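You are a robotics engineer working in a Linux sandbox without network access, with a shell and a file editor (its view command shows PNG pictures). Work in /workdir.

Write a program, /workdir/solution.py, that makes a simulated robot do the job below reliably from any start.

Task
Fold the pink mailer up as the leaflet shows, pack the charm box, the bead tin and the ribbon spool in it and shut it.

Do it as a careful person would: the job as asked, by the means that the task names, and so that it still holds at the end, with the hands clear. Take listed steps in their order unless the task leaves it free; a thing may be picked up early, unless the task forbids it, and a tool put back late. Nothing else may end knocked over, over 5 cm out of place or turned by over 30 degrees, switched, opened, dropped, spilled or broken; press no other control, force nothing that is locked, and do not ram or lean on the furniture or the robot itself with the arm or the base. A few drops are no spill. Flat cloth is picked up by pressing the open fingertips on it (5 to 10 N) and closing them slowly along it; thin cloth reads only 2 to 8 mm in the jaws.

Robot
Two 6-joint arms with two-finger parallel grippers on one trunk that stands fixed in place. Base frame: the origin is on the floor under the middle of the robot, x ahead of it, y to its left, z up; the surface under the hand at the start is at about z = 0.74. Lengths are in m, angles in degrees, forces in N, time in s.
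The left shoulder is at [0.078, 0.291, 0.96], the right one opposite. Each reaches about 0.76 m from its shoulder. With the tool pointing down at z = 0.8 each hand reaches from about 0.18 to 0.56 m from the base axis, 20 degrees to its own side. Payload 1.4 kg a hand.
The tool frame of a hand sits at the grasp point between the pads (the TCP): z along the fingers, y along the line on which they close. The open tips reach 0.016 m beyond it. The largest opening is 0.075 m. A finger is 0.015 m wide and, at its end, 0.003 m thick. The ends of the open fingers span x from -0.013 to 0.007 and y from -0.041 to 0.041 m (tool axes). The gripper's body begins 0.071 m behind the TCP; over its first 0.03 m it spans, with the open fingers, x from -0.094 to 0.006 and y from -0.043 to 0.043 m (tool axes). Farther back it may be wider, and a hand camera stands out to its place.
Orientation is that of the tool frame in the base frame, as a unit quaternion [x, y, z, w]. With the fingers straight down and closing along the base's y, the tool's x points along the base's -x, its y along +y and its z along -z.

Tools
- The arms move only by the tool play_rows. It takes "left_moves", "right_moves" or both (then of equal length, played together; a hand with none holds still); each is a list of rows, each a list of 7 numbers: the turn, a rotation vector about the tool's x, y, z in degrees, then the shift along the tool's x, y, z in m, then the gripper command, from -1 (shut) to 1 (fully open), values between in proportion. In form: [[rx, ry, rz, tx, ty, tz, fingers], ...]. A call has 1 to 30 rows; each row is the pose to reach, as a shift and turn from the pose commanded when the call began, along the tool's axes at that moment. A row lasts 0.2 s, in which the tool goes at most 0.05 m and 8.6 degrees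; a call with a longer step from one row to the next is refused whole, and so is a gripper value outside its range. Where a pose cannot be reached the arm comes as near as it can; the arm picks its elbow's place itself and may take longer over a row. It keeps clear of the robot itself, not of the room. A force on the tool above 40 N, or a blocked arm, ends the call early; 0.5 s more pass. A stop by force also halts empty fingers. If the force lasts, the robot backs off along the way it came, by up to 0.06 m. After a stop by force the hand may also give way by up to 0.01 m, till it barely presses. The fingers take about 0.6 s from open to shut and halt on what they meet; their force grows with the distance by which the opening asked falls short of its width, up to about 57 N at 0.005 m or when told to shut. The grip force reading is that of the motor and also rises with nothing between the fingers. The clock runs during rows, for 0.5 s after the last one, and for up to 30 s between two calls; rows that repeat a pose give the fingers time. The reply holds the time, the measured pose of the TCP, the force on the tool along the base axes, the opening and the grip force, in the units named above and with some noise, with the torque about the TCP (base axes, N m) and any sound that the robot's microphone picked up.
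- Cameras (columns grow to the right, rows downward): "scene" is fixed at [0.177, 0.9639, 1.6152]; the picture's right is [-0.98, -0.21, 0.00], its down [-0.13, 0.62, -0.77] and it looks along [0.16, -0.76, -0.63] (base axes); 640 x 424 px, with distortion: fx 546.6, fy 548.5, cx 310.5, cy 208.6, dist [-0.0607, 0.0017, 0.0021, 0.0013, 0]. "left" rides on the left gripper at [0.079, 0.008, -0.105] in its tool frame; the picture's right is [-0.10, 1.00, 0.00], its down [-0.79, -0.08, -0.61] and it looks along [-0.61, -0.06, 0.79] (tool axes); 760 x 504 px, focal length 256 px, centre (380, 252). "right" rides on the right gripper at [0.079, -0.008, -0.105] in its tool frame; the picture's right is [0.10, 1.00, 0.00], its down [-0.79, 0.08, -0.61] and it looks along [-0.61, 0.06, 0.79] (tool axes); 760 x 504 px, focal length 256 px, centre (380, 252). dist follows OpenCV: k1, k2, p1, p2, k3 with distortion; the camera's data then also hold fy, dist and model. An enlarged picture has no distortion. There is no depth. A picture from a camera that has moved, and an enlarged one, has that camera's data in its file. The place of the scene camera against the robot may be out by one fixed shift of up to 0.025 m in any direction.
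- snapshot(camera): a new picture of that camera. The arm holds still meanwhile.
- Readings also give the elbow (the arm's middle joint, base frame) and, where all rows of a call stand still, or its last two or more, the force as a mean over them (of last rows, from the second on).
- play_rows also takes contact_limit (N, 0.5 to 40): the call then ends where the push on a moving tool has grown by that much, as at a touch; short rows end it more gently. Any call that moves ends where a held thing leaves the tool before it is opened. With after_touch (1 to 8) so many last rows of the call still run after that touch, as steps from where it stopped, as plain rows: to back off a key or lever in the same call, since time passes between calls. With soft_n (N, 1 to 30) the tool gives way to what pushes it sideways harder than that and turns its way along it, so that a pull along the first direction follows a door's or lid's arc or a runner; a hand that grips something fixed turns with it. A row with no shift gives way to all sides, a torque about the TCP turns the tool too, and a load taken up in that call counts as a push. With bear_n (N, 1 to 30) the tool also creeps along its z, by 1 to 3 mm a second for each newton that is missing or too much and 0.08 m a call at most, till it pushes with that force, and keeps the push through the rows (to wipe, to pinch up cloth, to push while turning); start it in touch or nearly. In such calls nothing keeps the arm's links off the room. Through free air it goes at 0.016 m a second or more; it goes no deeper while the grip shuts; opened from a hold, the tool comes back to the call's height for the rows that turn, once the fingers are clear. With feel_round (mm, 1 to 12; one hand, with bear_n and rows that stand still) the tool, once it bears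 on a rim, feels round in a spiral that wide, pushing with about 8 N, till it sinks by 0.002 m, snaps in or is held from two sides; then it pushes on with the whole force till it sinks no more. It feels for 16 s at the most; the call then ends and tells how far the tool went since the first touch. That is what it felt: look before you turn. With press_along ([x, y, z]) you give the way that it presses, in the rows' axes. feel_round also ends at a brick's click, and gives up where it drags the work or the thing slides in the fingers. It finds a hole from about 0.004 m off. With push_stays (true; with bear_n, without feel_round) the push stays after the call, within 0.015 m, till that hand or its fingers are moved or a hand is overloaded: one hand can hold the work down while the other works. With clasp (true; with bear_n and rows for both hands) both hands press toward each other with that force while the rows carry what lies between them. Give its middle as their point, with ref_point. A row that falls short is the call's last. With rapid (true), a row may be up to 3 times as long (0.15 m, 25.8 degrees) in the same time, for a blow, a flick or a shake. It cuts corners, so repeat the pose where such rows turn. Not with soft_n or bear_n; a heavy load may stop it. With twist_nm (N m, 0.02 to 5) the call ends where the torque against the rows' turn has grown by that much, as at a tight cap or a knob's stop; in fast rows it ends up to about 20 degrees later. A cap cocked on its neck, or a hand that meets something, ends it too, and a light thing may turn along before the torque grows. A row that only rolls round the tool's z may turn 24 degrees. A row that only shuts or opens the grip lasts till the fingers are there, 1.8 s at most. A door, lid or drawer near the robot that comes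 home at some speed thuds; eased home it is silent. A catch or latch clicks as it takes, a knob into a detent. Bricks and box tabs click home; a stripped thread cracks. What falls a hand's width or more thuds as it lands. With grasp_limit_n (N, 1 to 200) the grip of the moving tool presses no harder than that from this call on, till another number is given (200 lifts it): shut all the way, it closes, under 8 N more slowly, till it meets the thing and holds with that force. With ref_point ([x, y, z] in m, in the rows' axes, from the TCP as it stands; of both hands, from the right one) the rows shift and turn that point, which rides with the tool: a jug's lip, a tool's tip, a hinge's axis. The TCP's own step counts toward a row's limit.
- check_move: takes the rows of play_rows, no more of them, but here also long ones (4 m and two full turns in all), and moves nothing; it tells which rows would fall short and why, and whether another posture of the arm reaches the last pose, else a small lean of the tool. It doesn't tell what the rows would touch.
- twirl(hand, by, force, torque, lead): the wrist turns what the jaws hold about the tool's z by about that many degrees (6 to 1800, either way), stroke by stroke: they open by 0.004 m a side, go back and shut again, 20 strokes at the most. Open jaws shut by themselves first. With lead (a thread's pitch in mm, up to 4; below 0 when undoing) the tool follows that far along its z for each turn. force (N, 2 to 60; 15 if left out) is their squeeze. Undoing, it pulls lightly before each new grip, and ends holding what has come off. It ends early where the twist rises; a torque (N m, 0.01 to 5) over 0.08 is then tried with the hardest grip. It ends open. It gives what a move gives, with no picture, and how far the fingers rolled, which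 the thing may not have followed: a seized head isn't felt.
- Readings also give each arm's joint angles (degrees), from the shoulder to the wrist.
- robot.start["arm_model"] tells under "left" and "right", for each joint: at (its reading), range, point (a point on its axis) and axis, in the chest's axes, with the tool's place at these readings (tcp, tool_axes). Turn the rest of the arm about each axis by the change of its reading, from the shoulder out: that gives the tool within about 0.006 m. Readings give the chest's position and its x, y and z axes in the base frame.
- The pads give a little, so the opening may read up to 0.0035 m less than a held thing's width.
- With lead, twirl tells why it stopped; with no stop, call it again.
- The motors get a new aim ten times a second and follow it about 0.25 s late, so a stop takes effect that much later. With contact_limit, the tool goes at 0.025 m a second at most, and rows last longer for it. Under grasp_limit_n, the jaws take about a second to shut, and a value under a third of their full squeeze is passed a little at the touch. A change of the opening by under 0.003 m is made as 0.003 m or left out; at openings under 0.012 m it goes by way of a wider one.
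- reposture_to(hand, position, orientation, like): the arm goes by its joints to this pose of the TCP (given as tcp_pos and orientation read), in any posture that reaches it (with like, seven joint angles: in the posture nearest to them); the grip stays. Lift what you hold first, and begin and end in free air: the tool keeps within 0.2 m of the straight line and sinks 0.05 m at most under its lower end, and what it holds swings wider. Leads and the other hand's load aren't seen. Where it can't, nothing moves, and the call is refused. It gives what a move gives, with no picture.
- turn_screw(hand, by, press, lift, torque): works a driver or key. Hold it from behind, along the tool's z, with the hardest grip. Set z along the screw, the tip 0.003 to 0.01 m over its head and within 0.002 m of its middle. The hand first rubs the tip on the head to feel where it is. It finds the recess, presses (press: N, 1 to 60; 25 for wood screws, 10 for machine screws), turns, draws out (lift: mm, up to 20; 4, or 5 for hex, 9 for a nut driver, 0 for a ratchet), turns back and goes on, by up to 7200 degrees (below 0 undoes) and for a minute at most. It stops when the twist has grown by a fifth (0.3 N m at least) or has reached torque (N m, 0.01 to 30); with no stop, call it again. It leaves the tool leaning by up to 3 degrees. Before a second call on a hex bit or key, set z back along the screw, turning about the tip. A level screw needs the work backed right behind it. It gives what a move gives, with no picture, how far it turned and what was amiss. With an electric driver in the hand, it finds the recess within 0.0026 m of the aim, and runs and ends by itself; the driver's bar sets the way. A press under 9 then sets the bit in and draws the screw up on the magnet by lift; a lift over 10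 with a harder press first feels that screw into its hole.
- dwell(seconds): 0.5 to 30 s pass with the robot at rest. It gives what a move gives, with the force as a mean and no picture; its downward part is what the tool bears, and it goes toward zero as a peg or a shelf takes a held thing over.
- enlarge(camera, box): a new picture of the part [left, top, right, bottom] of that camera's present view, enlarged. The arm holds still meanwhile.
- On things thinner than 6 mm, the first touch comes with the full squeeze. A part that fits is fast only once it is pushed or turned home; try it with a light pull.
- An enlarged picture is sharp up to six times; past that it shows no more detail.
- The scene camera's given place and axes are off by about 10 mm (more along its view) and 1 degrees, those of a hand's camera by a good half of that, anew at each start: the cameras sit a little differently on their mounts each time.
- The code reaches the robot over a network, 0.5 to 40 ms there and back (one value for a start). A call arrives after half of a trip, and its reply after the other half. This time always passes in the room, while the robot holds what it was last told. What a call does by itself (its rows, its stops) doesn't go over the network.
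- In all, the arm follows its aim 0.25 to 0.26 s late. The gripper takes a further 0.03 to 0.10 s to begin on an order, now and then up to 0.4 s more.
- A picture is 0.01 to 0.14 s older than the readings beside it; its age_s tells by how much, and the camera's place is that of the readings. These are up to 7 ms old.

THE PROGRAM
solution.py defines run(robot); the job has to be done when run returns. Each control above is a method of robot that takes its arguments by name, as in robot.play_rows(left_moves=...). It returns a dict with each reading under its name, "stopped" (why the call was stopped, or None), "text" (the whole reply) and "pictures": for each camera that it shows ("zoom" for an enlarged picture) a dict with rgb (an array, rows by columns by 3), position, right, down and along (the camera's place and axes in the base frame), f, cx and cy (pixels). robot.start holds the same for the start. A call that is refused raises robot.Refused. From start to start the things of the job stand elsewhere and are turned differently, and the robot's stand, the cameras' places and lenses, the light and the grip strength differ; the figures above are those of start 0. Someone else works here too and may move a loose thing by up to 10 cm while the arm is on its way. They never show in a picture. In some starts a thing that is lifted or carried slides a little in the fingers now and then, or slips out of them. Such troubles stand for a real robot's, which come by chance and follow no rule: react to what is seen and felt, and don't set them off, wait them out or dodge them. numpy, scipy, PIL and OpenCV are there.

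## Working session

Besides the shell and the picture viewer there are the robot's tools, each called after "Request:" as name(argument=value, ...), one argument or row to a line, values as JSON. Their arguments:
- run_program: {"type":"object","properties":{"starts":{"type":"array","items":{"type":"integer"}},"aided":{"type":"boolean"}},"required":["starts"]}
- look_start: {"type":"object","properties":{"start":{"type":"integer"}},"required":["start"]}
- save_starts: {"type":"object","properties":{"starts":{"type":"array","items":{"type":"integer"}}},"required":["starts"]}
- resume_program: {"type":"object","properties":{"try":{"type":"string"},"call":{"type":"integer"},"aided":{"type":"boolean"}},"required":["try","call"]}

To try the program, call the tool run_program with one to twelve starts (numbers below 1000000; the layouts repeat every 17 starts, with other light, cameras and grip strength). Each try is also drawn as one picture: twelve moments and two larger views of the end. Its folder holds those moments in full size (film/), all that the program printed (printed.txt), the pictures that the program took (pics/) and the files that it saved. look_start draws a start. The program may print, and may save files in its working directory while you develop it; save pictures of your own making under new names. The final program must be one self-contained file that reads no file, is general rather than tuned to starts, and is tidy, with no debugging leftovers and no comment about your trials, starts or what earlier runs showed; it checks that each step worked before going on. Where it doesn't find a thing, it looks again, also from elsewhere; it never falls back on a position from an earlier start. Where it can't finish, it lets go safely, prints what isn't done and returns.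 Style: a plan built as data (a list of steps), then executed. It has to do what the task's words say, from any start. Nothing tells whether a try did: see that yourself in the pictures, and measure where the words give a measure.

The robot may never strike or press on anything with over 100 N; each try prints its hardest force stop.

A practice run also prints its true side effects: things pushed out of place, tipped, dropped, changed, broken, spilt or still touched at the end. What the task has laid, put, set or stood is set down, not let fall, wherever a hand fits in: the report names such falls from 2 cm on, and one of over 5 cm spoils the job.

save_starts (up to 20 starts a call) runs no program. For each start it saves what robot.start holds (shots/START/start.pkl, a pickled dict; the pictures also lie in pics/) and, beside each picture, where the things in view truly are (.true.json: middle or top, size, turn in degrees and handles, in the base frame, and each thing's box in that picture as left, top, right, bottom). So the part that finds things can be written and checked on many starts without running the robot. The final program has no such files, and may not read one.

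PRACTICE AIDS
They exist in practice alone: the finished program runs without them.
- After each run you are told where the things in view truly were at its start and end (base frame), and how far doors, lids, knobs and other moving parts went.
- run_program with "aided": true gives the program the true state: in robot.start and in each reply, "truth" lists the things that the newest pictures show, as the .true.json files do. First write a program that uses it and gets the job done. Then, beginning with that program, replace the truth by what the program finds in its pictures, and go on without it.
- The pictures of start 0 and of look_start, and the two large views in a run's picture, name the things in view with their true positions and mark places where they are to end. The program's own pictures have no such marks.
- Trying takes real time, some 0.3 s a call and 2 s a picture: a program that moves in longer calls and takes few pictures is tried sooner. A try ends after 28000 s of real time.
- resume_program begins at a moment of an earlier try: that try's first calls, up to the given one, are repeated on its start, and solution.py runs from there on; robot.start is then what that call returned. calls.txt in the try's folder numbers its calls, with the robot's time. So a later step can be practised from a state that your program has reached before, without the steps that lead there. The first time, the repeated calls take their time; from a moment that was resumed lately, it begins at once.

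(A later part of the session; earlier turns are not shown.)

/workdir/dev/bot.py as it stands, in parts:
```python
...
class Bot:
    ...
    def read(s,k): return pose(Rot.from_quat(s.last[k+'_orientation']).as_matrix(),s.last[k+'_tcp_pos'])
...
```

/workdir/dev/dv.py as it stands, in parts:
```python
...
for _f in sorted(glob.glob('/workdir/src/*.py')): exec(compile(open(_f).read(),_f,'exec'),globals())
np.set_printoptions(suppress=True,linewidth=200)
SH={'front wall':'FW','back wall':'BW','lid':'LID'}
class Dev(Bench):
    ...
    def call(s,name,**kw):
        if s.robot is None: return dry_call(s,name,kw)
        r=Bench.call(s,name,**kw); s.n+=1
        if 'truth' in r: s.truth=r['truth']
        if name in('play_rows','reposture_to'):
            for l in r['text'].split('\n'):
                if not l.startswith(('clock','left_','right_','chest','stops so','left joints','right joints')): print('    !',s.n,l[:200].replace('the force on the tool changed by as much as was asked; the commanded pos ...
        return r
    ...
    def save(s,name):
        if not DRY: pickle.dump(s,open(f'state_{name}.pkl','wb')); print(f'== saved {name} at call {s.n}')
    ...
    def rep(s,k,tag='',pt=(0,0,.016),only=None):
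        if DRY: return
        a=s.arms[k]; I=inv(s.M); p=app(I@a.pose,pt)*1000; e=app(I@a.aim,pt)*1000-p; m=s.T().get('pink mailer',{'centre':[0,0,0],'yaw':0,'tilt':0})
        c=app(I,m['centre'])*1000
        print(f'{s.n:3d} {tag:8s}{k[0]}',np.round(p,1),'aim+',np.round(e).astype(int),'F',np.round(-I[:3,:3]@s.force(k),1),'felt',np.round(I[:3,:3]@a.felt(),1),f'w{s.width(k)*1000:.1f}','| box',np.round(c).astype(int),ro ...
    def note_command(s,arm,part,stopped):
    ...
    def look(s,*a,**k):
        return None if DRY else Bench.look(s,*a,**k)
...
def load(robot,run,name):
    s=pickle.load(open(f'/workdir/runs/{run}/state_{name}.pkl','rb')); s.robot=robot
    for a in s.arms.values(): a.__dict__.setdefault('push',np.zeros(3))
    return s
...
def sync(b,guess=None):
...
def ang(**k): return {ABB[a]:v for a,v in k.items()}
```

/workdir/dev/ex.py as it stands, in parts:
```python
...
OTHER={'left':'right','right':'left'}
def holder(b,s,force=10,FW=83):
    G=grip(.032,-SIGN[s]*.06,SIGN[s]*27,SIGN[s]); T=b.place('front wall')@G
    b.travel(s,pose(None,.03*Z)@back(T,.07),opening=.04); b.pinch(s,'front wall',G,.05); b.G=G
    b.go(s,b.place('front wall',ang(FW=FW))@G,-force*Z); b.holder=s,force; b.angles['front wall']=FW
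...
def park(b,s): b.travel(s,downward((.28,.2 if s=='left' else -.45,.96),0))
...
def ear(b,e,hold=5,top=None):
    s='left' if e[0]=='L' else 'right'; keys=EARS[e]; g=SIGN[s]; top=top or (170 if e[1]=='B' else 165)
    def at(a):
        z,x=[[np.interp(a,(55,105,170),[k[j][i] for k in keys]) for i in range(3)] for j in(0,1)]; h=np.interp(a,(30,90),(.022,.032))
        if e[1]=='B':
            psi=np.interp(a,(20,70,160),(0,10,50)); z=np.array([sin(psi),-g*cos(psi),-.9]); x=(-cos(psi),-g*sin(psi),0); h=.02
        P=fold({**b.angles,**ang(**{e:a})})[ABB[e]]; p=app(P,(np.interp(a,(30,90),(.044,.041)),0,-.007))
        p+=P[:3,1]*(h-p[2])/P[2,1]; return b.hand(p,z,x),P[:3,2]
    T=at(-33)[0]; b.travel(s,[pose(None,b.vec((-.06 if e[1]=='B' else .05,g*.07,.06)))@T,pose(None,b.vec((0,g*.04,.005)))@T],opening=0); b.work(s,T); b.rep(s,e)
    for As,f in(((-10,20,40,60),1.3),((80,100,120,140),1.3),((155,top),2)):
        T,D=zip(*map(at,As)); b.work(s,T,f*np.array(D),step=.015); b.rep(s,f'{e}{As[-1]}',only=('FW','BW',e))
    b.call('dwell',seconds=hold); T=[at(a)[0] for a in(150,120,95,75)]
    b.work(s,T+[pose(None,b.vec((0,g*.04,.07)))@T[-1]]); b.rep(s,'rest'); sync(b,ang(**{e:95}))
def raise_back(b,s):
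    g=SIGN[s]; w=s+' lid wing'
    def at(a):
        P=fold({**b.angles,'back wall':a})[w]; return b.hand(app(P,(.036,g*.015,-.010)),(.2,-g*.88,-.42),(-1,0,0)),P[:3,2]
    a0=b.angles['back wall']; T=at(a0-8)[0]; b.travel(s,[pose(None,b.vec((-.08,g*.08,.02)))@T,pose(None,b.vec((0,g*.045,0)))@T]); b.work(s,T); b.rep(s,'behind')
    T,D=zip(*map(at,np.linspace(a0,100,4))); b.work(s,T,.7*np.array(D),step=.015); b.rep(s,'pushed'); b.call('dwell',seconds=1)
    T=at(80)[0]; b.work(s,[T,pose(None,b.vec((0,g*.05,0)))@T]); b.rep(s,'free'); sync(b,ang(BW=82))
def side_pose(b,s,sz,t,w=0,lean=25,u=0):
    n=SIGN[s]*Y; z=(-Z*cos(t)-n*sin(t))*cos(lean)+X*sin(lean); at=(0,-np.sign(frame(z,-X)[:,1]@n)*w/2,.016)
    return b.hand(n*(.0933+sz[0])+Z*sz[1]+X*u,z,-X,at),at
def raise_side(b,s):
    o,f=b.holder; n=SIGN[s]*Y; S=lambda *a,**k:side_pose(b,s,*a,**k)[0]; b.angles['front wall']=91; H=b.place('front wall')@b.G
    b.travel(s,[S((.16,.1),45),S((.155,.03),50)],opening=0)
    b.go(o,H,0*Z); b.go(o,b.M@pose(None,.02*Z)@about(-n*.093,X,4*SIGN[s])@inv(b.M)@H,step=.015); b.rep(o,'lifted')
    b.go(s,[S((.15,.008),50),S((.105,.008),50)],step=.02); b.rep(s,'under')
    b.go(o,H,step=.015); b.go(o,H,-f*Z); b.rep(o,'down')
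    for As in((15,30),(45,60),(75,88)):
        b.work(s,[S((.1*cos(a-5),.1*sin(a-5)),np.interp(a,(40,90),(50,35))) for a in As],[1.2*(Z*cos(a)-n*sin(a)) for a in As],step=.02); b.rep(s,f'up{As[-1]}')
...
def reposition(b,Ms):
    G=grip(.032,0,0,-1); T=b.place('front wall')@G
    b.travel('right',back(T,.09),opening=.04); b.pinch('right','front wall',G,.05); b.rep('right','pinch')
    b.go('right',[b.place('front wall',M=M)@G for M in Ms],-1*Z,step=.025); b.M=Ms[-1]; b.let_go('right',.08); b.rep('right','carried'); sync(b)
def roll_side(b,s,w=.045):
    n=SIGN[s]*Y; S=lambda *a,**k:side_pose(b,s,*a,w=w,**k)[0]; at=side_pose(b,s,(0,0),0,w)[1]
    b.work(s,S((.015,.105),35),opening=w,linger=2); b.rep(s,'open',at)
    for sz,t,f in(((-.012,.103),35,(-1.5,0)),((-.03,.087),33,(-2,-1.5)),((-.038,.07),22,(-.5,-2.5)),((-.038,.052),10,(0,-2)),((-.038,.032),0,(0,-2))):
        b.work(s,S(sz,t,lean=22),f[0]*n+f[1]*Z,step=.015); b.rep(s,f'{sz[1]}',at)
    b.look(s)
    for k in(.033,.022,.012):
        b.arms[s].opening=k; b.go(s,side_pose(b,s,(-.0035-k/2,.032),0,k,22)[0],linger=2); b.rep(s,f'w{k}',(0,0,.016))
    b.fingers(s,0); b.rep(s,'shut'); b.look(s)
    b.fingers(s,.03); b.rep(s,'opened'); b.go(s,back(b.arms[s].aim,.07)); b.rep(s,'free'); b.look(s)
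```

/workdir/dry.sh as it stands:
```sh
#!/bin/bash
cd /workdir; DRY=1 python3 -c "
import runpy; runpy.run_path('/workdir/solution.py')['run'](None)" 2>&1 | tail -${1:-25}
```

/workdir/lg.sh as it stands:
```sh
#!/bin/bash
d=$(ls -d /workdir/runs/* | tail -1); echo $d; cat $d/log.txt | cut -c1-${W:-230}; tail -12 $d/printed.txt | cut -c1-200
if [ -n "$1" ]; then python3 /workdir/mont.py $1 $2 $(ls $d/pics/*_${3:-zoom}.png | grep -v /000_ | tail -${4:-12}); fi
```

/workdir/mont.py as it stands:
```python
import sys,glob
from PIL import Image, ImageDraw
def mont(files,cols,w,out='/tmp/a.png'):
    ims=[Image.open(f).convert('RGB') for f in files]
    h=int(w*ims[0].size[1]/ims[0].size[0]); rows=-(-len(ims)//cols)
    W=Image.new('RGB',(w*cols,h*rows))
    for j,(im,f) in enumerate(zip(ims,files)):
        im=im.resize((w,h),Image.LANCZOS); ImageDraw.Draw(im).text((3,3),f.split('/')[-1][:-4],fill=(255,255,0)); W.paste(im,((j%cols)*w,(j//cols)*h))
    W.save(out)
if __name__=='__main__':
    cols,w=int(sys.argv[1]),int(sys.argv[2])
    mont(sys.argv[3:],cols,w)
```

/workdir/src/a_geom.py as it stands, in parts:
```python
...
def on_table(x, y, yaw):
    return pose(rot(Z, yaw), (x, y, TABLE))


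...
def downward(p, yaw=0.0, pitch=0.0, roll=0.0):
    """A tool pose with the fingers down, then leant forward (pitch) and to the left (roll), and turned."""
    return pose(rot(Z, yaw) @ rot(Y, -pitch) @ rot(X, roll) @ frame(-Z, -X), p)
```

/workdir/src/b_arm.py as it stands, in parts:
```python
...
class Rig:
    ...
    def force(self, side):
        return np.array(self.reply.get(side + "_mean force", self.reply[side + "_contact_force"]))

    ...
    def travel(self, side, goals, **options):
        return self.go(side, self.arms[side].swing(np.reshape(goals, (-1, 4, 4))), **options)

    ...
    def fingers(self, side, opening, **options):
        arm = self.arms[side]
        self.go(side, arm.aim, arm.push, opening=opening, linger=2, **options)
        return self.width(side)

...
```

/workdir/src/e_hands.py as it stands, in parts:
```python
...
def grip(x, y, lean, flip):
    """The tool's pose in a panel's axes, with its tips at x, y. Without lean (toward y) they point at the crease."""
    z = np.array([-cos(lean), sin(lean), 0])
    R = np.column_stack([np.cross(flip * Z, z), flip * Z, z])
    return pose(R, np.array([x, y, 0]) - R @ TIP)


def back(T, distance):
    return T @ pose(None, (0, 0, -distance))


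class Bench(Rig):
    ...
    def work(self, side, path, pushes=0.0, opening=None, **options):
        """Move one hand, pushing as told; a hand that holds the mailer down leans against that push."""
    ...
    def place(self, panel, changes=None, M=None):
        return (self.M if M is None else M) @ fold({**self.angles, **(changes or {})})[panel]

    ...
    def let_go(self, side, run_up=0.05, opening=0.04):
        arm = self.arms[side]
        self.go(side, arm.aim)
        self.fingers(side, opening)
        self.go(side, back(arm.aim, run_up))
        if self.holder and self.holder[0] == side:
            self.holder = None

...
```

Request:
resume_program(
  try="048_start3",
  call=296,
  aided=true,
)

```text
start 3: the program ran to its end; ended at 447 s after 153 calls; force stops 0; side effects: order box front is still touched; picture: runs/051_start3/film.png
truly, at the start (base frame, m): pink mailer middle [0.344, -0.135, 0.741], turned -83.0 degrees; charm box middle [0.335, 0.172, 0.752], turned -99.0 degrees; pink mailer inside top [0.348, -0.134, 0.743], turned -83.0 degrees; bead tin middle [0.422, 0.152, 0.752], turned -113.0 degrees; ribbon spool middle [0.51, 0.132, 0.752], turned -88.0 degrees; pink mailer front wall middle [0.255, -0.146, 0.741], turned to 0.0 degrees (shut 90.0, open 0.0); order tray middle [0.422, 0.152, 0.744], turned -103.0 degrees; pink mailer left outer wall middle [0.329, -0.01, 0.741], turned to -0.0 degrees (shut 90.0, open 0.0); pink mailer left front ear middle [0.242, -0.03, 0.741], turned to -0.0 degrees (shut 90.0, open 0.0); pink mailer back wall middle [0.434, -0.123, 0.741], turned to -0.0 degrees (shut 90.0, open 0.0); pink mailer left inner wall middle [0.321, 0.058, 0.741], turned to 0.0 degrees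 (shut 90.0, open 0.0); pink mailer right outer wall middle [0.36, -0.259, 0.741], turned to -0.0 degrees (shut 90.0, open 0.0); pink mailer right front ear middle [0.27, -0.261, 0.741], turned to -0.0 degrees (shut 90.0, open 0.0); pink mailer left wall top middle [0.325, 0.024, 0.741], turned to 0.0 degrees (shut 90.0, open 0.0); pink mailer left back ear middle [0.419, -0.008, 0.741], turned to 0.0 degrees (shut 90.0, open 0.0); pink mailer right back ear middle [0.447, -0.239, 0.741], turned to 0.0 degrees (shut 90.0, open 0.0)
truly, at the end (base frame, m): pink mailer middle [0.366, -0.192, 0.742], turned -91.0 degrees; charm box middle [0.335, 0.172, 0.752], turned -99.0 degrees; pink mailer inside top [0.37, -0.192, 0.743], turned -91.0 degrees; bead tin middle [0.422, 0.152, 0.752], turned -113.0 degrees; ribbon spool middle [0.51, 0.132, 0.752], turned -88.0 degrees; pink mailer right front ear middle [0.332, -0.278, 0.771], turned to 99.0 degrees (shut 90.0, open 0.0); pink mailer left inner wall middle [0.367, -0.085, 0.813], turned to 66.3 degrees (shut 90.0, open 0.0); pink mailer front wall middle [0.307, -0.192, 0.773], turned to 91.4 degrees (shut 90.0, open 0.0); pink mailer left wall top middle [0.367, -0.059, 0.794], turned to 31.3 degrees (shut 90.0, open 0.0); pink mailer left front ear middle [0.335, -0.102, 0.771], turned to 90.4 degrees (shut 90.0, open 0.0); pink mailer left outer wall middle [0.367, -0.079, 0.766], turned to 51.0 degrees (shut 90.0, open 0.0); pink mailer right outer wall middle [0.364, -0.317, 0.742], turned to 0.6 degrees (shut 90.0, open 0.0); pink mailer right back ear middle [0.403, -0.28, 0.776], turned to 96.9 degrees (shut 90.0, open 0.0); pink mailer left back ear middle [0.406, -0.102, 0.776], turned to 88.3 degrees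 (shut 90.0, open 0.0); pink mailer right wall top middle [0.363, -0.352, 0.742], turned to -0.1 degrees (shut 90.0, open 0.0); pink mailer left lid wing middle [0.468, -0.088, 0.853], turned to 1.4 degrees (shut 90.0, open 0.0)
truly, parts that move: pink mailer front wall turns from 90 (shut) to 0 (open) degrees: 0 at the start, 0 to 91.6 on the way, 91.4 at the end; pink mailer left outer wall turns from 90 (shut) to 0 (open) degrees: -0 at the start, -0 to 90.7 on the way, 51 at the end; pink mailer left front ear turns from 90 (shut) to 0 (open) degrees: -0 at the start, -10.4 to 172 on the way, 90.4 at the end; pink mailer back wall turns from 90 (shut) to 0 (open) degrees: -0 at the start, -0 to 85.8 on the way, 79.5 at the end; pink mailer left inner wall turns from 90 (shut) to 0 (open) degrees: 0 at the start, 0 to 124.3 on the way, 66.3 at the end; pink mailer right outer wall turns from 90 (shut) to 0 (open) degrees: -0 at the start, -0 to 2.6 on the way, 0.6 at the end; pink mailer right front ear turns from 90 (shut) to 0 (open) degrees: -0 at the start, -10.4 to 172 on the way, 99 at the end; pink mailer left wall top turns from 90 (shut) to 0 (open) degrees: 0 at the start, 0 to 62.5 on the way, 31.3 at the end
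```

```bash
cd /workdir; ./lg.sh 2 600 left 3 | sed 's/ F \[[^]]*\]//; s/  */ /g'
```

```text
/workdir/runs/051_start3
323 hold l [-65.1 60.1 31. ] aim+ [-1 0 2] felt [ 0.2 -0.2 -10.1] w2.2 | box [5 6 2] 1 0 BW=71 FW=83 LBE=-9 LFE=-10 LID=-23 RFE=-10
== saved lhold at call 323
327 RBE r [ 95.4 -125. 19.1] aim+ [2 2 1] felt [-0. 0.5 -0.4] w0.0 | box [5 6 2] 1 0 BW=71 FW=83 LBE=-9 LFE=-10 RBE=-9
329 RBE60 r [ 29.9 -113.6 20.2] aim+ [ 0 -4 0] felt [-0.6 0.1 0.5] w0.0 | box [5 6 2] 1 0 BW=86 FW=83 RBE=62
331 RBE140 r [ 31.9 -64. 20.8] aim+ [ 0 1 -1] felt [ 1.3 1.2 -0.9] w0.0 | box [5 6 2] 1 0 BW=75 FW=83 RBE=133
333 RBE170 r [ 55.3 -55.9 23.6] aim+ [-5 5 -4] felt [ 2.4 2.1 -2.2] w0.0 | box [5 6 2] 1 0 BW=66 FW=83 RBE=165
336 rest r [ 24.8 -146.1 88.6] aim+ [ 0 -1 1] felt [ 0. -0.5 0.5] w0.0 | box [5 6 2] 1 0 FW=82 LBE=-9 LFE=-10 RBE=97 RFE=-10
340 RFE r [ -92.3 -124.6 23.3] aim+ [ 0 2 -1] felt [ 0.7 1.3 -1.5] w0.0 | box [5 5 2] 1 0 FW=82 LBE=-9 LFE=-10 RBE=97 RFE=-10
342 RFE60 r [ -30.2 -119.1 25.9] aim+ [1 2 1] felt [ 1.1 2.7 -1.4] w0.0 | box [8 7 2] 3 0 FW=82 RFE=51
344 RFE140 r [-33.7 -64. 31.5] aim+ [3 1 0] felt [-0.8 1.5 -0.7] w0.0 | box [8 7 2] 3 0 BW=66 FW=82 RFE=148
346 RFE165 r [-49. -53.8 31. ] aim+ [3 2 1] felt [-1.7 2.1 -1.6] w0.0 | box [8 7 2] 2 0 BW=66 FW=82 RFE=172
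349 rest r [ -23.1 -147.3 101.8] aim+ [-1 0 -2] felt [ 0.4 0.3 -0.7] w0.0 | box [7 7 2] 2 0 FW=82 LBE=-9 LFE=-10 RBE=97 RFE=101
369 hold r [-63.8 -63.6 31.5] aim+ [2 4 2] felt [ 0.5 1.1 -12.1] w2.2 | box [6 5 1] 1 0 BW=66 FW=83 LFE=-10 LID=-23 RBE=97 RFE=99
== saved rhold at call 369
373 LBE l [100.1 124.2 22.4] aim+ [ 0 -1 -2] felt [ 0. 0.1 -0.2] w0.0 | box [6 5 1] 1 0 BW=66 FW=84 LBE=-9 RBE=97 RFE=99
375 LBE60 l [ 32.5 116.1 20.9] aim+ [-2 1 -1] felt [-0.5 -0.7 0.3] w0.0 | box [6 5 2] 1 0 FW=84 LBE=56
377 LBE140 l [35.8 62.7 22.1] aim+ [-3 1 -2] felt [-1.1 2.2 2.7] w0.0 | box [6 5 1] 1 0 BW=72 FW=84 LBE=136
379 LBE170 l [58.1 54.8 19. ] aim+ [-6 -4 1] felt [-0.2 1.1 1.1] w0.0 | box [6 5 1] 1 0 BW=65 FW=84 LBE=172
382 rest l [ 24.6 147.3 88.4] aim+ [0 0 1] felt [ 0.1 -0.7 -0.6] w0.0 | box [6 5 1] 0 0 FW=84 LBE=101 LFE=-10 RBE=97 RFE=99
386 LFE l [-89.7 122.9 19.9] aim+ [-2 0 2] felt [-1.4 3. 3.3] w0.0 | box [6 5 1] 0 0 FW=84 LBE=101 LFE=-10 RBE=97 RFE=99
388 LFE60 l [-31.9 115.6 25.8] aim+ [4 2 1] felt [0.4 0.2 1. ] w0.0 | box [7 5 1] 0 0 FW=84 LFE=55
390 LFE140 l [-31.6 64.9 30.9] aim+ [ 1 -2 1] felt [-0.9 -0.6 -0.5] w0.0 | box [7 5 1] 0 0 BW=65 FW=84 LFE=138
392 LFE165 l [-51.1 53.4 28.8] aim+ [ 6 -1 3] felt [-1. -0.1 0.1] w0.0 | box [7 5 1] 0 0 BW=65 FW=84 LFE=171
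395 rest l [-24.6 147.8 98.9] aim+ [1 0 1] felt [ 0. -0.2 -0. ] w0.0 | box [7 5 1] 0 0 FW=84 LBE=101 LFE=101 RBE=97 RFE=99
== saved ears at call 395
399 behind l [132. 120.7 68.7] aim+ [-3 -2 -1] felt [ 0. -0.6 -0.6] w0.0 | box [6 5 1] 1 0 FW=84 LBE=101 LID=-23 RBE=97 RFE=99
401 pushed l [ 67. 120.8 93.4] aim+ [-1 -2 5] felt [-0.7 -0.5 -0.3] w0.0 | box [6 5 4] 1 2 FW=86 LBE=101 LFE=101 LLW=3 RBE=97 RFE=99
404 free l [ 97. 166.6 86.3] aim+ [2 2 3] felt [0.2 0.3 0.4] w0.0 | box [6 5 2] 1 0 BW=81 FW=84 LBE=101 RBE=97 RFE=99
== saved backup at call 404
410 lifted r [-59. -63.3 55.3] aim+ [0 1 0] felt [ 0. -0. 1.9] w2.2 | box [ 4 7 18] 1 10 BW=79 FW=81 RBE=97 RFE=99 ROW=3
412 under l [ 3.2 204. 5. ] aim+ [-3 -6 3] felt [ 0.4 -2.7 -1.6] w0.0 | box [ 5 3 17] 0 10 FW=81 LFE=101 RBE=97 RFE=99 ROW=2
416 down r [-60.3 -64.4 31.5] aim+ [2 4 2] felt [ 0. 1.1 -11.2] w2.2 | box [4 4 2] 0 0 FW=92 LBE=101 LFE=101 LIW=4 LOW=9 LWT=5 RBE=97 RFE=99
418 up30 l [ 3.2 183.6 44.3] aim+ [-3 0 -2] felt [-0.1 -0.7 0.4] w0.0 | box [4 4 2] 0 0 BW=78 FW=92 LBE=101 LFE=101 LIW=10 LOW=23 LWT=11 RBE=97 RFE=99
420 up60 l [ 1.9 150.8 83. ] aim+ [-2 0 -1] felt [-0.1 -1.1 0.1] w0.0 | box [4 4 2] 0 0 FW=92 LBE=101 LFE=101 LIW=6 LOW=52 LWT=7 RBE=97 RFE=99
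422 up88 l [ 1.1 105.1 99.6] aim+ [-1 1 0] felt [-0.2 -0.5 0.6] w0.0 | box [4 4 1] 0 0 FW=92 LBE=101 LFE=101 LIW=5 LOW=81 LWT=6 RBE=97 RFE=99
== saved raised at call 422
424 open l [ -0.9 110.8 101.5] aim+ [ 1 -2 3] felt [ 0.2 -1. -0.7] w45.1 | box [6 5 2] 1 0 FW=92 LBE=101 LFE=101 LIW=4 LOW=80 LWT=5 RBE=97 RFE=99
426 0.103 l [ 2. 82.2 103.9] aim+ [-2 -1 -1] felt [ 0.4 -2.4 -1.3] w45.1 | box [6 5 1] 1 0 FW=92 LBE=101 LFE=101 LIW=9 LOW=91 LWT=11 RBE=97 RFE=99
428 0.087 l [ 2.4 62.3 89.6] aim+ [-3 1 -3] felt [ 0.6 -2.9 -3.1] w45.1 | box [6 5 1] 1 0 FW=92 LBE=101 LFE=101 LIW=13 LOW=91 LWT=41 RBE=97 RFE=99
430 0.07 l [ 2.6 54.9 73. ] aim+ [-3 1 -3] felt [ 0.4 -1.3 -4.3] w45.4 | box [6 5 1] 1 0 FW=92 LBE=101 LFE=101 LIW=19 LOW=91 LWT=62 RBE=97 RFE=99
432 0.052 l [ 2.4 54.5 60.1] aim+ [-2 1 -8] felt [ 0.5 -0.6 -4.3] w45.1 | box [6 5 1] 1 0 BW=78 FW=92 LBE=100 LFE=101 LIW=41 LOW=90 LWT=62 RBE=97 RFE=99
434 0.032 l [ 3.9 51.6 37.3] aim+ [-4 4 -5] felt [-0. 0.4 -2.4] w45.1 | box [6 5 1] 1 0 BW=78 FW=91 LBE=95 LFE=101 LIW=76 LOW=90 LWT=56 RBE=97 RFE=99
437 w0.033 l [ 4.4 79.2 35.7] aim+ [-5 11 -4] felt [-0.5 0.9 -0.5] w31.4 | box [6 5 1] 1 0 BW=78 FW=91 LBE=91 LFE=98 LIW=93 LOW=90 LWT=53 RBE=97 RFE=99
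439 w0.022 l [ 4.4 83.2 35.4] aim+ [-4 7 -3] felt [-0.7 0.7 0.1] w23.0 | box [6 5 1] 1 0 BW=79 FW=91 LBE=89 LFE=94 LIW=107 LOW=89 LWT=48 RBE=97 RFE=99
441 w0.012 l [ 3.8 85.8 35.4] aim+ [-4 4 -3] felt [-0.6 0.3 -0.2] w15.7 | box [6 5 1] 1 0 BW=80 FW=91 LBE=90 LFE=92 LIW=116 LOW=90 LWT=50 RBE=97 RFE=99
443 shut l [ 4. 88.7 35.4] aim+ [-4 1 -4] felt [-0.8 0.1 -0. ] w8.4 | box [6 5 1] 1 0 BW=80 FW=91 LBE=90 LFE=90 LIW=124 LOW=90 LWT=54 RBE=97 RFE=99
446 opened l [ 3.8 83.8 36. ] aim+ [-4 7 -4] felt [-0.8 0.7 -0. ] w30.5 | box [6 5 1] 1 0 BW=80 FW=91 LBE=89 LFE=90 LIW=109 LOW=89 LWT=42 RBE=97 RFE=99
448 free l [-26.3 92.2 93.1] aim+ [ 0 -2 4] felt [ 0.1 -0.2 0.1] w30.5 | box [6 6 2] 1 0 BW=80 FW=91 LBE=88 LFE=90 LIW=66 LOW=51 LWT=31 RBE=97 RFE=99
== saved rolled at call 449
```

View /tmp/a.png

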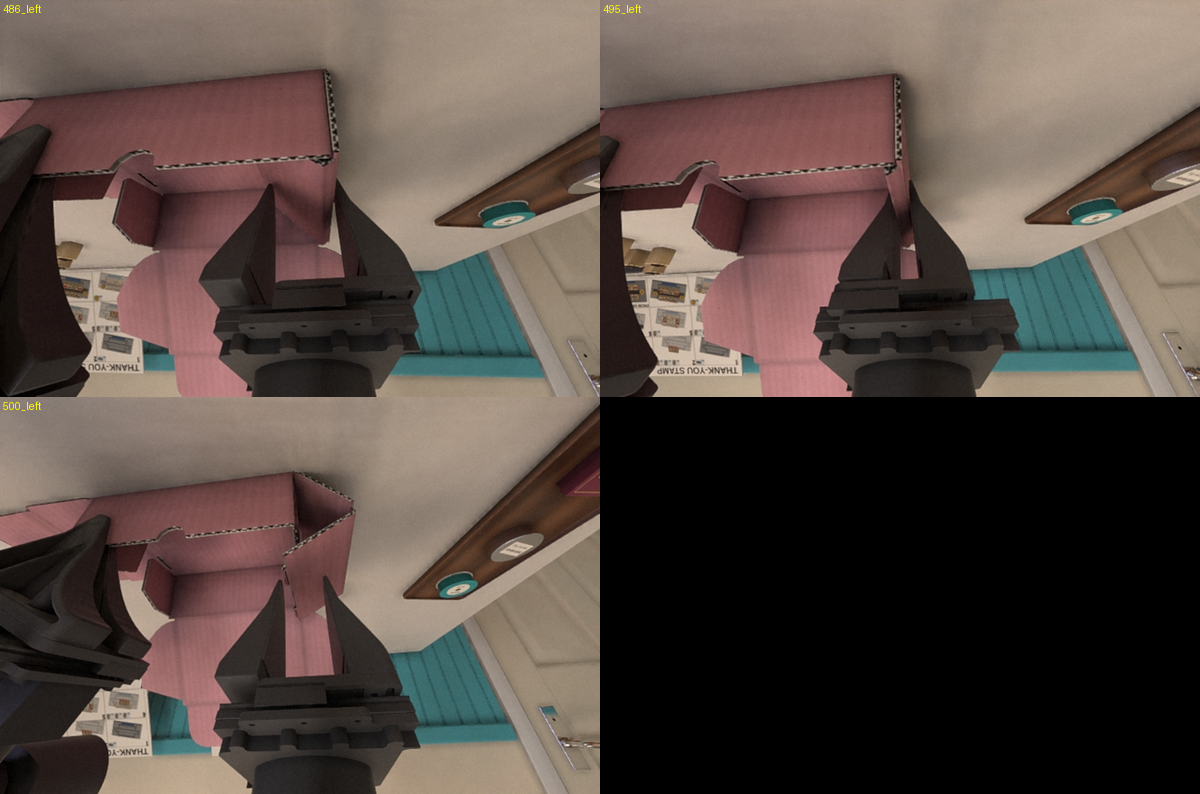

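```bash
cd /workdir; python3 - <<'E'
s=open('dev/ex.py').read()
a=s.index("def roll_side(")
s=s[:a]+'''def roll_side(b,s,w=.045):
    n=SIGN[s]*Y; S=lambda *a,**k:side_pose(b,s,*a,w=w,**k)[0]; at=side_pose(b,s,(0,0),0,w)[1]; O=[s[0].upper()+k for k in('OW','WT','IW','FE','BE')]+['BW','FW']
    b.work(s,S((.015,.105),35),opening=w,linger=2); b.rep(s,'open',at,O)
    for sz,t,f in(((-.012,.1),35,(-1.5,0)),((-.026,.085),33,(-2,-2.5)),((-.022,.075),25,(-1,-5)),((-.016,.067),20,(0,-9)),((-.015,.061),20,(0,-11)),((-.025,.054),15,(0,-6)),((-.034,.04),8,(1,-3)),((-.036,.016),0,(0,-1))):
        b.work(s,S(sz,t,lean=22),f[0]*n+f[1]*Z,step=.015); b.rep(s,f'{sz[1]}',at,O)
    for k in(.033,.022,.012):
        b.arms[s].opening=k; b.go(s,side_pose(b,s,(-.0035-k/2,.016),0,k,22)[0],linger=2); b.rep(s,f'w{k}',only=O)
    b.fingers(s,0); b.rep(s,'shut',only=O); b.look(s); b.save('squeezed'+s[0])
    b.fingers(s,.03); b.rep(s,'opened',only=O); b.go(s,back(b.arms[s].aim,.08)); b.rep(s,'free',only=O); b.look(s)
'''
open('dev/ex.py','w').write(s)
s=open('dev/dv.py').read()
s=s.replace("""'F',np.round(-I[:3,:3]@s.force(k),1),""","")
s=s.replace("np.set_printoptions(suppress=True,linewidth=200)","np.set_printoptions(suppress=True,linewidth=200,formatter={'float':lambda x:f'{x:g}','int':str})")
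open('dev/dv.py','w').write(s)
E
cat > solution.py <<'E'
import sys,time; sys.path.insert(0,'/workdir/dev')
from ex import *
@guarded
def run(robot):
    b=load(robot,'051_start3','raised'); b.call('dwell',seconds=0.5); sync(b)
    roll_side(b,'left'); b.save('rolled')
E
./dry.sh
```

```text
(no output)
```

Request:
resume_program(
  try="051_start3",
  call=422,
  aided=true,
)

```text
start 3: the program ran to its end; ended at 451 s after 33 calls; force stops 0; side effects: order box front is still touched; order box left inner is still touched; picture: runs/052_start3/film.png
truly, at the start (base frame, m): pink mailer middle [0.344, -0.135, 0.741], turned -83.0 degrees; charm box middle [0.335, 0.172, 0.752], turned -99.0 degrees; pink mailer inside top [0.348, -0.134, 0.743], turned -83.0 degrees; bead tin middle [0.422, 0.152, 0.752], turned -113.0 degrees; ribbon spool middle [0.51, 0.132, 0.752], turned -88.0 degrees; pink mailer front wall middle [0.255, -0.146, 0.741], turned to 0.0 degrees (shut 90.0, open 0.0); order tray middle [0.422, 0.152, 0.744], turned -103.0 degrees; pink mailer left outer wall middle [0.329, -0.01, 0.741], turned to -0.0 degrees (shut 90.0, open 0.0); pink mailer left front ear middle [0.242, -0.03, 0.741], turned to -0.0 degrees (shut 90.0, open 0.0); pink mailer back wall middle [0.434, -0.123, 0.741], turned to -0.0 degrees (shut 90.0, open 0.0); pink mailer left inner wall middle [0.321, 0.058, 0.741], turned to 0.0 degrees (shut 90.0, open 0.0); pink mailer right outer wall middle [0.36, -0.259, 0.741], turned to -0.0 degrees (shut 90.0, open 0.0); pink mailer right front ear middle [0.27, -0.261, 0.741], turned to -0.0 degrees (shut 90.0, open 0.0); pink mailer left wall top middle [0.325, 0.024, 0.741], turned to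 0.0 degrees (shut 90.0, open 0.0); pink mailer left back ear middle [0.419, -0.008, 0.741], turned to 0.0 degrees (shut 90.0, open 0.0); pink mailer right back ear middle [0.447, -0.239, 0.741], turned to 0.0 degrees (shut 90.0, open 0.0)
truly, at the end (base frame, m): pink mailer middle [0.365, -0.193, 0.742], turned -91.0 degrees; charm box middle [0.335, 0.172, 0.752], turned -99.0 degrees; pink mailer inside top [0.369, -0.193, 0.743], turned -91.0 degrees; bead tin middle [0.422, 0.152, 0.752], turned -113.0 degrees; ribbon spool middle [0.51, 0.132, 0.752], turned -88.0 degrees; pink mailer right front ear middle [0.332, -0.278, 0.771], turned to 99.0 degrees (shut 90.0, open 0.0); pink mailer left inner wall middle [0.367, -0.108, 0.82], turned to 26.1 degrees (shut 90.0, open 0.0); pink mailer left wall top middle [0.367, -0.079, 0.803], turned to 57.4 degrees (shut 90.0, open 0.0); pink mailer front wall middle [0.307, -0.192, 0.773], turned to 91.5 degrees (shut 90.0, open 0.0); pink mailer left front ear middle [0.334, -0.107, 0.771], turned to 100.8 degrees (shut 90.0, open 0.0); pink mailer left outer wall middle [0.367, -0.088, 0.771], turned to 68.4 degrees (shut 90.0, open 0.0); pink mailer right outer wall middle [0.364, -0.318, 0.742], turned to 0.6 degrees (shut 90.0, open 0.0); pink mailer right back ear middle [0.402, -0.28, 0.775], turned to 96.8 degrees (shut 90.0, open 0.0); pink mailer left back ear middle [0.405, -0.108, 0.775], turned to 99.9 degrees (shut 90.0, open 0.0); pink mailer right wall top middle [0.363, -0.353, 0.742], turned to -0.1 degrees (shut 90.0, open 0.0); pink mailer left lid wing middle [0.465, -0.089, 0.854], turned to 1.4 degrees (shut 90.0, open 0.0)
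truly, parts that move: pink mailer front wall turns from 90 (shut) to 0 (open) degrees: 0 at the start, 0 to 91.6 on the way, 91.5 at the end; pink mailer left outer wall turns from 90 (shut) to 0 (open) degrees: -0 at the start, -0 to 90.7 on the way, 68.4 at the end; pink mailer left front ear turns from 90 (shut) to 0 (open) degrees: -0 at the start, -10.4 to 172 on the way, 100.8 at the end; pink mailer back wall turns from 90 (shut) to 0 (open) degrees: -0 at the start, -0 to 85.8 on the way, 82 at the end; pink mailer left inner wall turns from 90 (shut) to 0 (open) degrees: 0 at the start, 0 to 43.8 on the way, 26.1 at the end; pink mailer right outer wall turns from 90 (shut) to 0 (open) degrees: -0 at the start, -0 to 2.6 on the way, 0.6 at the end; pink mailer right front ear turns from 90 (shut) to 0 (open) degrees: -0 at the start, -10.4 to 172 on the way, 99 at the end; pink mailer left wall top turns from 90 (shut) to 0 (open) degrees: 0 at the start, 0 to 82.4 on the way, 57.4 at the end
```

```bash
cd /workdir; ./lg.sh
```

```text
/workdir/runs/052_start3
425 open    l [-1.5 109.7 100.8] aim+ [1 -1 4] felt [-0.2 0.1 0.8] w45.1 | box [6 5 1] 1 0 FW=92 LBE=101 LFE=101 LIW=4 LOW=80 LWT=5
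427 0.1     l [1.9 82.6 101.3] aim+ [-2 -1 -1] felt [0.2 -2.1 -1] w45.1 | box [6 5 1] 1 0 FW=92 LBE=101 LFE=101 LIW=10 LOW=91 LWT=12
429 0.085   l [2.3 64.8 88.8] aim+ [-2 3 -4] felt [0.2 -1.9 -2.9] w45.1 | box [6 5 1] 1 0 FW=92 LBE=101 LFE=101 LIW=13 LOW=91 LWT=40
431 0.075   l [1.6 66.3 76.2] aim+ [-2 5 -1] felt [0 -0 -4.9] w45.4 | box [6 5 1] 1 0 FW=92 LBE=101 LFE=101 LIW=12 LOW=88 LWT=61
433 0.067   l [0.4 74.7 66.8] aim+ [-1 3 0] felt [-0.1 0.9 -8.2] w45.4 | box [6 5 1] 1 0 FW=92 LBE=99 LFE=101 LIW=13 LOW=79 LWT=82
435 0.061   l [1.1 72.9 64.4] aim+ [-1 6 -3] felt [-0.1 0.9 -11.2] w45.6 | box [6 5 1] 1 0 FW=92 LBE=106 LFE=101 LIW=13 LOW=83 LWT=82
437 0.054   l [1.4 64.7 64] aim+ [-1 4 -10] felt [1.8 -1.7 -10.8] w45.4 | box [6 5 1] 1 0 FW=92 LBE=116 LFE=101 LIW=15 LOW=87 LWT=80
439 0.04    l [1.9 62.8 63.5] aim+ [-2 -3 -24] felt [2.7 -2.6 -11.6] w45.1 | box [6 5 1] 1 0 FW=91 LBE=118 LFE=101 LIW=17 LOW=88 LWT=78
441 0.016   l [1.8 60.4 62.4] aim+ [-2 -3 -46] felt [4.5 -4.8 -15.9] w44.5 | box [6 5 1] 1 0 FW=91 LBE=120 LFE=101 LIW=22 LOW=89 LWT=75
443 w0.033  l [2.3 78.3 62] aim+ [-2 12 -46] felt [4.6 -3.9 -15.2] w33.9 | box [6 5 1] 1 0 BW=82 FW=91 LBE=120 LFE=101 LIW=23 LOW=89 LWT=74
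445 w0.022  l [3.3 80.2 62.7] aim+ [-3 10 -47] felt [4.4 -4 -15.1] w23.0 | box [6 5 1] 1 0 BW=82 FW=91 LBE=122 LFE=101 LIW=40 LOW=91 LWT=62
447 w0.012  l [4.3 83.3 65.2] aim+ [-4 7 -49] felt [4.3 -4.4 -15.4] w12.6 | box [6 5 1] 1 0 FW=91 LBE=101 LFE=101 LIW=36 LOW=91 LWT=63
449 shut    l [5.5 83.6 65.8] aim+ [-6 7 -50] felt [4 -4.3 -15.1] w0.0 | box [6 5 1] 1 0 FW=91 LBE=101 LFE=101 LIW=23 LOW=90 LWT=70
== saved squeezedl at call 450
452 opened  l [9.8 78.5 57.6] aim+ [-10 12 -42] felt [2.3 -2.6 -11.4] w30.0 | box [6 5 1] 1 0 BW=82 FW=91 LBE=101 LFE=101 LIW=44 LOW=90 LWT=68
454 free    l [-27.9 91.5 89.2] aim+ [-2 -1 1] felt [-0 -0.4 -1.6] w30.0 | box [5 5 2] 1 0 FW=92 LBE=100 LFE=101 LIW=26 LOW=68 LWT=57
== saved rolled at call 455
```

```bash
cd /workdir; python3 - <<'E'
s=open('dev/ex.py').read()
a=s.index("    b.work(s,S((.015,.105),35)"); b=s.index("        b.work(s,S(sz,t,lean=22)")
s=s[:a]+'''    b.work(s,S((.018,.09),35),opening=w,linger=2); b.rep(s,'open',at,O)
    for sz,t,f in(((-.004,.09),35,(-3.5,0)),((-.017,.084),33,(-4,-3)),((-.025,.073),28,(-3,-5)),((-.027,.063),22,(-1.5,-6)),((-.032,.052),16,(-1,-5)),((-.036,.038),8,(0,-3)),((-.036,.016),0,(0,-1))):
'''+s[b:]
open('dev/ex.py','w').write(s)
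E
./dry.sh
```

```text
(no output)
```

Request:
resume_program(
  try="051_start3",
  call=422,
  aided=true,
)

```text
start 3: the program ran to its end; ended at 450 s after 31 calls; force stops 0; side effects: order box front is still touched; picture: runs/053_start3/film.png
truly, at the start (base frame, m): pink mailer middle [0.344, -0.135, 0.741], turned -83.0 degrees; charm box middle [0.335, 0.172, 0.752], turned -99.0 degrees; pink mailer inside top [0.348, -0.134, 0.743], turned -83.0 degrees; bead tin middle [0.422, 0.152, 0.752], turned -113.0 degrees; ribbon spool middle [0.51, 0.132, 0.752], turned -88.0 degrees; pink mailer front wall middle [0.255, -0.146, 0.741], turned to 0.0 degrees (shut 90.0, open 0.0); order tray middle [0.422, 0.152, 0.744], turned -103.0 degrees; pink mailer left outer wall middle [0.329, -0.01, 0.741], turned to -0.0 degrees (shut 90.0, open 0.0); pink mailer left front ear middle [0.242, -0.03, 0.741], turned to -0.0 degrees (shut 90.0, open 0.0); pink mailer back wall middle [0.434, -0.123, 0.741], turned to -0.0 degrees (shut 90.0, open 0.0); pink mailer left inner wall middle [0.321, 0.058, 0.741], turned to 0.0 degrees (shut 90.0, open 0.0); pink mailer right outer wall middle [0.36, -0.259, 0.741], turned to -0.0 degrees (shut 90.0, open 0.0); pink mailer right front ear middle [0.27, -0.261, 0.741], turned to -0.0 degrees (shut 90.0, open 0.0); pink mailer left wall top middle [0.325, 0.024, 0.741], turned to 0.0 degrees (shut 90.0, open 0.0); pink mailer left back ear middle [0.419, -0.008, 0.741], turned to 0.0 degrees (shut 90.0, open 0.0); pink mailer right back ear middle [0.447, -0.239, 0.741], turned to 0.0 degrees (shut 90.0, open 0.0)
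truly, at the end (base frame, m): pink mailer middle [0.365, -0.191, 0.742], turned -90.0 degrees; charm box middle [0.335, 0.172, 0.752], turned -99.0 degrees; pink mailer inside top [0.369, -0.191, 0.744], turned -90.0 degrees; bead tin middle [0.422, 0.152, 0.752], turned -113.0 degrees; ribbon spool middle [0.51, 0.132, 0.752], turned -88.0 degrees; pink mailer right front ear middle [0.332, -0.277, 0.771], turned to 99.0 degrees (shut 90.0, open 0.0); pink mailer left inner wall middle [0.366, -0.088, 0.813], turned to 69.4 degrees (shut 90.0, open 0.0); pink mailer front wall middle [0.307, -0.191, 0.773], turned to 91.5 degrees (shut 90.0, open 0.0); pink mailer left wall top middle [0.366, -0.06, 0.797], turned to 31.7 degrees (shut 90.0, open 0.0); pink mailer left front ear middle [0.334, -0.101, 0.772], turned to 90.1 degrees (shut 90.0, open 0.0); pink mailer left outer wall middle [0.366, -0.079, 0.768], turned to 53.1 degrees (shut 90.0, open 0.0); pink mailer right outer wall middle [0.364, -0.316, 0.742], turned to 0.6 degrees (shut 90.0, open 0.0); pink mailer left back ear middle [0.404, -0.101, 0.777], turned to 88.9 degrees (shut 90.0, open 0.0); pink mailer right back ear middle [0.403, -0.278, 0.776], turned to 96.8 degrees (shut 90.0, open 0.0); pink mailer right wall top middle [0.364, -0.351, 0.742], turned to -0.1 degrees (shut 90.0, open 0.0); pink mailer left lid wing middle [0.466, -0.087, 0.855], turned to 1.4 degrees (shut 90.0, open 0.0)
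truly, parts that move: pink mailer front wall turns from 90 (shut) to 0 (open) degrees: 0 at the start, 0 to 91.5 on the way, 91.5 at the end; pink mailer left outer wall turns from 90 (shut) to 0 (open) degrees: -0 at the start, -0 to 90.8 on the way, 53.1 at the end; pink mailer left front ear turns from 90 (shut) to 0 (open) degrees: -0 at the start, -0 to 102.2 on the way, 90.1 at the end; pink mailer back wall turns from 90 (shut) to 0 (open) degrees: -0 at the start, -0 to 81 on the way, 80.1 at the end; pink mailer left inner wall turns from 90 (shut) to 0 (open) degrees: 0 at the start, 0 to 123.4 on the way, 69.4 at the end; pink mailer right outer wall turns from 90 (shut) to 0 (open) degrees: -0 at the start, -0 to 0.7 on the way, 0.6 at the end; pink mailer right front ear turns from 90 (shut) to 0 (open) degrees: -0 at the start, -0 to 99 on the way, 99 at the end; pink mailer left wall top turns from 90 (shut) to 0 (open) degrees: 0 at the start, 0 to 63.3 on the way, 31.7 at the end
```

```bash
cd /workdir; ./lg.sh
```

```text
/workdir/runs/053_start3
425 open    l [-0.4 111.7 89] aim+ [0 0 1] felt [-0 -0.4 -0.4] w45.1 | box [6 5 2] 1 0 BW=78 FW=92 LBE=101 LFE=101 LIW=3 LOW=79 LWT=4
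427 0.09    l [2.7 84.4 95] aim+ [-3 5 -5] felt [0.5 -3.5 -1.7] w45.1 | box [6 5 1] 1 0 BW=78 FW=92 LBE=101 LFE=101 LIW=10 LOW=91 LWT=13
429 0.084   l [2.1 71.5 86.7] aim+ [-2 5 -3] felt [0.1 -3.3 -3.2] w45.1 | box [6 5 1] 1 0 BW=78 FW=92 LBE=101 LFE=102 LIW=12 LOW=91 LWT=36
431 0.073   l [2.3 64.6 73.4] aim+ [-2 4 0] felt [-0 -2.3 -5] w45.1 | box [6 5 1] 1 0 BW=78 FW=92 LBE=101 LFE=102 LIW=15 LOW=91 LWT=62
433 0.063   l [2 64.2 63] aim+ [-2 2 0] felt [-0.1 -0.9 -6.1] w45.4 | box [6 5 1] 1 0 BW=78 FW=92 LBE=101 LFE=101 LIW=37 LOW=91 LWT=63
435 0.052   l [2.9 58.8 57.8] aim+ [-3 3 -6] felt [0.3 -1.1 -6.9] w45.1 | box [6 5 1] 1 0 BW=78 FW=92 LBE=100 LFE=101 LIW=50 LOW=91 LWT=59
437 0.038   l [3 54.3 37.9] aim+ [-3 3 0] felt [-0.7 1.2 -1.6] w45.4 | box [6 5 1] 1 0 BW=78 FW=91 LBE=94 LFE=101 LIW=76 LOW=90 LWT=57
439 0.016   l [4.3 49.9 24.7] aim+ [-4 8 -9] felt [0.3 0.4 -2.4] w45.4 | box [6 5 1] 1 0 BW=78 FW=91 LBE=93 LFE=101 LIW=86 LOW=90 LWT=55
441 w0.033  l [4.5 78.3 21.3] aim+ [-5 12 -5] felt [-0.2 0.6 -1.5] w32.8 | box [6 5 1] 1 0 BW=78 FW=91 LBE=90 LFE=96 LIW=101 LOW=89 LWT=52
443 w0.022  l [4.3 82.4 20.8] aim+ [-4 8 -5] felt [0.1 -0 -1.8] w24.1 | box [6 5 1] 1 0 BW=79 FW=91 LBE=89 LFE=92 LIW=111 LOW=89 LWT=50
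    ! 445 stopped in row 3 (left hand): the held thing left the tool; the commanded pose is now the measured one
445 w0.012  l [5.1 87.3 20.8] aim+ [0 0 0] felt [0 0 0] w13.7 | box [6 5 1] 1 0 BW=80 FW=91 LBE=90 LFE=90 LIW=122 LOW=90 LWT=51
447 shut    l [5.5 89.8 20.8] aim+ [-1 -2 0] felt [-0.1 -0.3 -0.1] w8.1 | box [6 5 1] 1 0 BW=81 FW=91 LBE=90 LFE=90 LIW=123 LOW=90 LWT=56
== saved squeezedl at call 448
450 opened  l [6.4 84.6 22.4] aim+ [-1 3 -2] felt [-0.1 0.2 -0.2] w30.2 | box [6 5 1] 1 0 BW=81 FW=91 LBE=89 LFE=90 LIW=113 LOW=90 LWT=47
452 free    l [-26.3 91.9 91] aim+ [0 -4 3] felt [-0.2 0 1] w30.2 | box [5 7 2] 2 0 BW=80 FW=92 LBE=89 LFE=90 LIW=69 LOW=53 LWT=32
== saved rolled at call 453
```

```bash
cd /workdir; cat > solution.py <<'E'
import sys,time; sys.path.insert(0,'/workdir/dev')
from ex import *
@guarded
def run(robot):
    b=load(robot,'045_start3','lidpinch'); b.call('dwell',seconds=0.5); G2=grip(.08,-.065,33,1)
    L=lambda a:b.place('lid',ang(BW=a,LID=min(0,98-a)))@G2
    for As,f in(((55,70,85),(-3,0,-2)),((100,115),(-3,0,-6)),((130,146),(-2,0,-9)),((158,),(-1,0,-10)),((170,),(0,0,-12))):
        b.work('right',[L(a) for a in As],f); b.rep('right',f'{As[-1]}')
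    b.call('dwell',seconds=6); b.rep('right','held'); b.look('left'); b.save('over')
    b.work('right',[b.place('lid',ang(BW=a,LID=l))@G2 for a,l in((145,-50),(120,-35),(100,-25))]); b.rep('right','back')
    b.work('right',b.place('lid',ang(BW=80,LID=-20))@G2); b.rep('right','back')
    b.angles.update(ang(BW=80,LID=-20)); b.let_go('right',.08); b.rep('right','free'); b.save('bw')
    b.let_go('left',.05); park(b,'left'); sync(b); b.rep('left','start')
    b.travel('right',downward((.33,-.12,1.0),-60))
    reposition(b,[on_table(.39,-.19,-55),on_table(.38,-.2,-25),on_table(.358,-.195,0)]); park(b,'right')
    holder(b,'left'); sync(b); b.rep('left','hold'); b.save('lhold')
    ear(b,'RBE'); ear(b,'RFE'); swap(b,'right'); b.save('rhold')
    ear(b,'LBE'); ear(b,'LFE'); b.save('ears'); raise_back(b,'left'); b.save('backup')
    raise_side(b,'left'); b.save('raised'); sync(b)
    roll_side(b,'left'); b.save('rolled')
E
cat >> dev/ex.py <<'E'
def swap(b,s):
    o=OTHER[s]; park(b,s); b.let_go(o,.07); park(b,o); sync(b); holder(b,s); sync(b); b.rep(s,'hold')
E
./dry.sh
```

```text
   dry 296 line [17] roomR:5@0r9
```

Request:
resume_program(
  try="045_start3",
  call=234,
  aided=true,
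)

```text
start 3: the program ran to its end; ended at 432 s after 190 calls; force stops 0; side effects: order box front is still touched; order box left inner is still touched; picture: runs/054_start3/film.png
truly, at the start (base frame, m): pink mailer middle [0.344, -0.135, 0.741], turned -83.0 degrees; charm box middle [0.335, 0.172, 0.752], turned -99.0 degrees; pink mailer inside top [0.348, -0.134, 0.743], turned -83.0 degrees; bead tin middle [0.422, 0.152, 0.752], turned -113.0 degrees; ribbon spool middle [0.51, 0.132, 0.752], turned -88.0 degrees; pink mailer front wall middle [0.255, -0.146, 0.741], turned to 0.0 degrees (shut 90.0, open 0.0); order tray middle [0.422, 0.152, 0.744], turned -103.0 degrees; pink mailer left outer wall middle [0.329, -0.01, 0.741], turned to -0.0 degrees (shut 90.0, open 0.0); pink mailer left front ear middle [0.242, -0.03, 0.741], turned to -0.0 degrees (shut 90.0, open 0.0); pink mailer back wall middle [0.434, -0.123, 0.741], turned to -0.0 degrees (shut 90.0, open 0.0); pink mailer left inner wall middle [0.321, 0.058, 0.741], turned to 0.0 degrees (shut 90.0, open 0.0); pink mailer right outer wall middle [0.36, -0.259, 0.741], turned to -0.0 degrees (shut 90.0, open 0.0); pink mailer right front ear middle [0.27, -0.261, 0.741], turned to -0.0 degrees (shut 90.0, open 0.0); pink mailer left wall top middle [0.325, 0.024, 0.741], turned to 0.0 degrees (shut 90.0, open 0.0); pink mailer left back ear middle [0.419, -0.008, 0.741], turned to 0.0 degrees (shut 90.0, open 0.0); pink mailer right back ear middle [0.447, -0.239, 0.741], turned to 0.0 degrees (shut 90.0, open 0.0)
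truly, at the end (base frame, m): pink mailer middle [0.365, -0.19, 0.743], turned -90.0 degrees; charm box middle [0.335, 0.172, 0.752], turned -99.0 degrees; pink mailer inside top [0.369, -0.19, 0.745], turned -90.0 degrees; bead tin middle [0.422, 0.152, 0.752], turned -113.0 degrees; ribbon spool middle [0.51, 0.132, 0.752], turned -88.0 degrees; pink mailer right front ear middle [0.333, -0.276, 0.771], turned to 99.3 degrees (shut 90.0, open 0.0); pink mailer left inner wall middle [0.364, -0.092, 0.815], turned to 63.0 degrees (shut 90.0, open 0.0); pink mailer left wall top middle [0.364, -0.062, 0.801], turned to 40.0 degrees (shut 90.0, open 0.0); pink mailer left front ear middle [0.333, -0.101, 0.774], turned to 89.5 degrees (shut 90.0, open 0.0); pink mailer front wall middle [0.307, -0.191, 0.774], turned to 91.6 degrees (shut 90.0, open 0.0); pink mailer left outer wall middle [0.364, -0.079, 0.771], turned to 55.3 degrees (shut 90.0, open 0.0); pink mailer right outer wall middle [0.366, -0.315, 0.742], turned to 1.0 degrees (shut 90.0, open 0.0); pink mailer right wall top middle [0.366, -0.35, 0.742], turned to -0.1 degrees (shut 90.0, open 0.0); pink mailer left lid wing middle [0.472, -0.086, 0.853], turned to 1.4 degrees (shut 90.0, open 0.0); pink mailer back wall middle [0.43, -0.19, 0.775], turned to 78.6 degrees (shut 90.0, open 0.0); pink mailer right back ear middle [0.444, -0.302, 0.769], turned to -32.1 degrees (shut 90.0, open 0.0)
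truly, parts that move: pink mailer front wall turns from 90 (shut) to 0 (open) degrees: 0 at the start, 0 to 146.5 on the way, 91.6 at the end; pink mailer left outer wall turns from 90 (shut) to 0 (open) degrees: -0 at the start, -0 to 90.8 on the way, 55.3 at the end; pink mailer left front ear turns from 90 (shut) to 0 (open) degrees: -0 at the start, -23.5 to 172 on the way, 89.5 at the end; pink mailer back wall turns from 90 (shut) to 0 (open) degrees: -0 at the start, -0 to 161.9 on the way, 78.6 at the end; pink mailer left inner wall turns from 90 (shut) to 0 (open) degrees: 0 at the start, 0 to 111 on the way, 63 at the end; pink mailer right outer wall turns from 90 (shut) to 0 (open) degrees: -0 at the start, -0 to 1.6 on the way, 1 at the end; pink mailer right front ear turns from 90 (shut) to 0 (open) degrees: -0 at the start, -23.5 to 172 on the way, 99.3 at the end; pink mailer left wall top turns from 90 (shut) to 0 (open) degrees: 0 at the start, 0 to 71.1 on the way, 40 at the end
```

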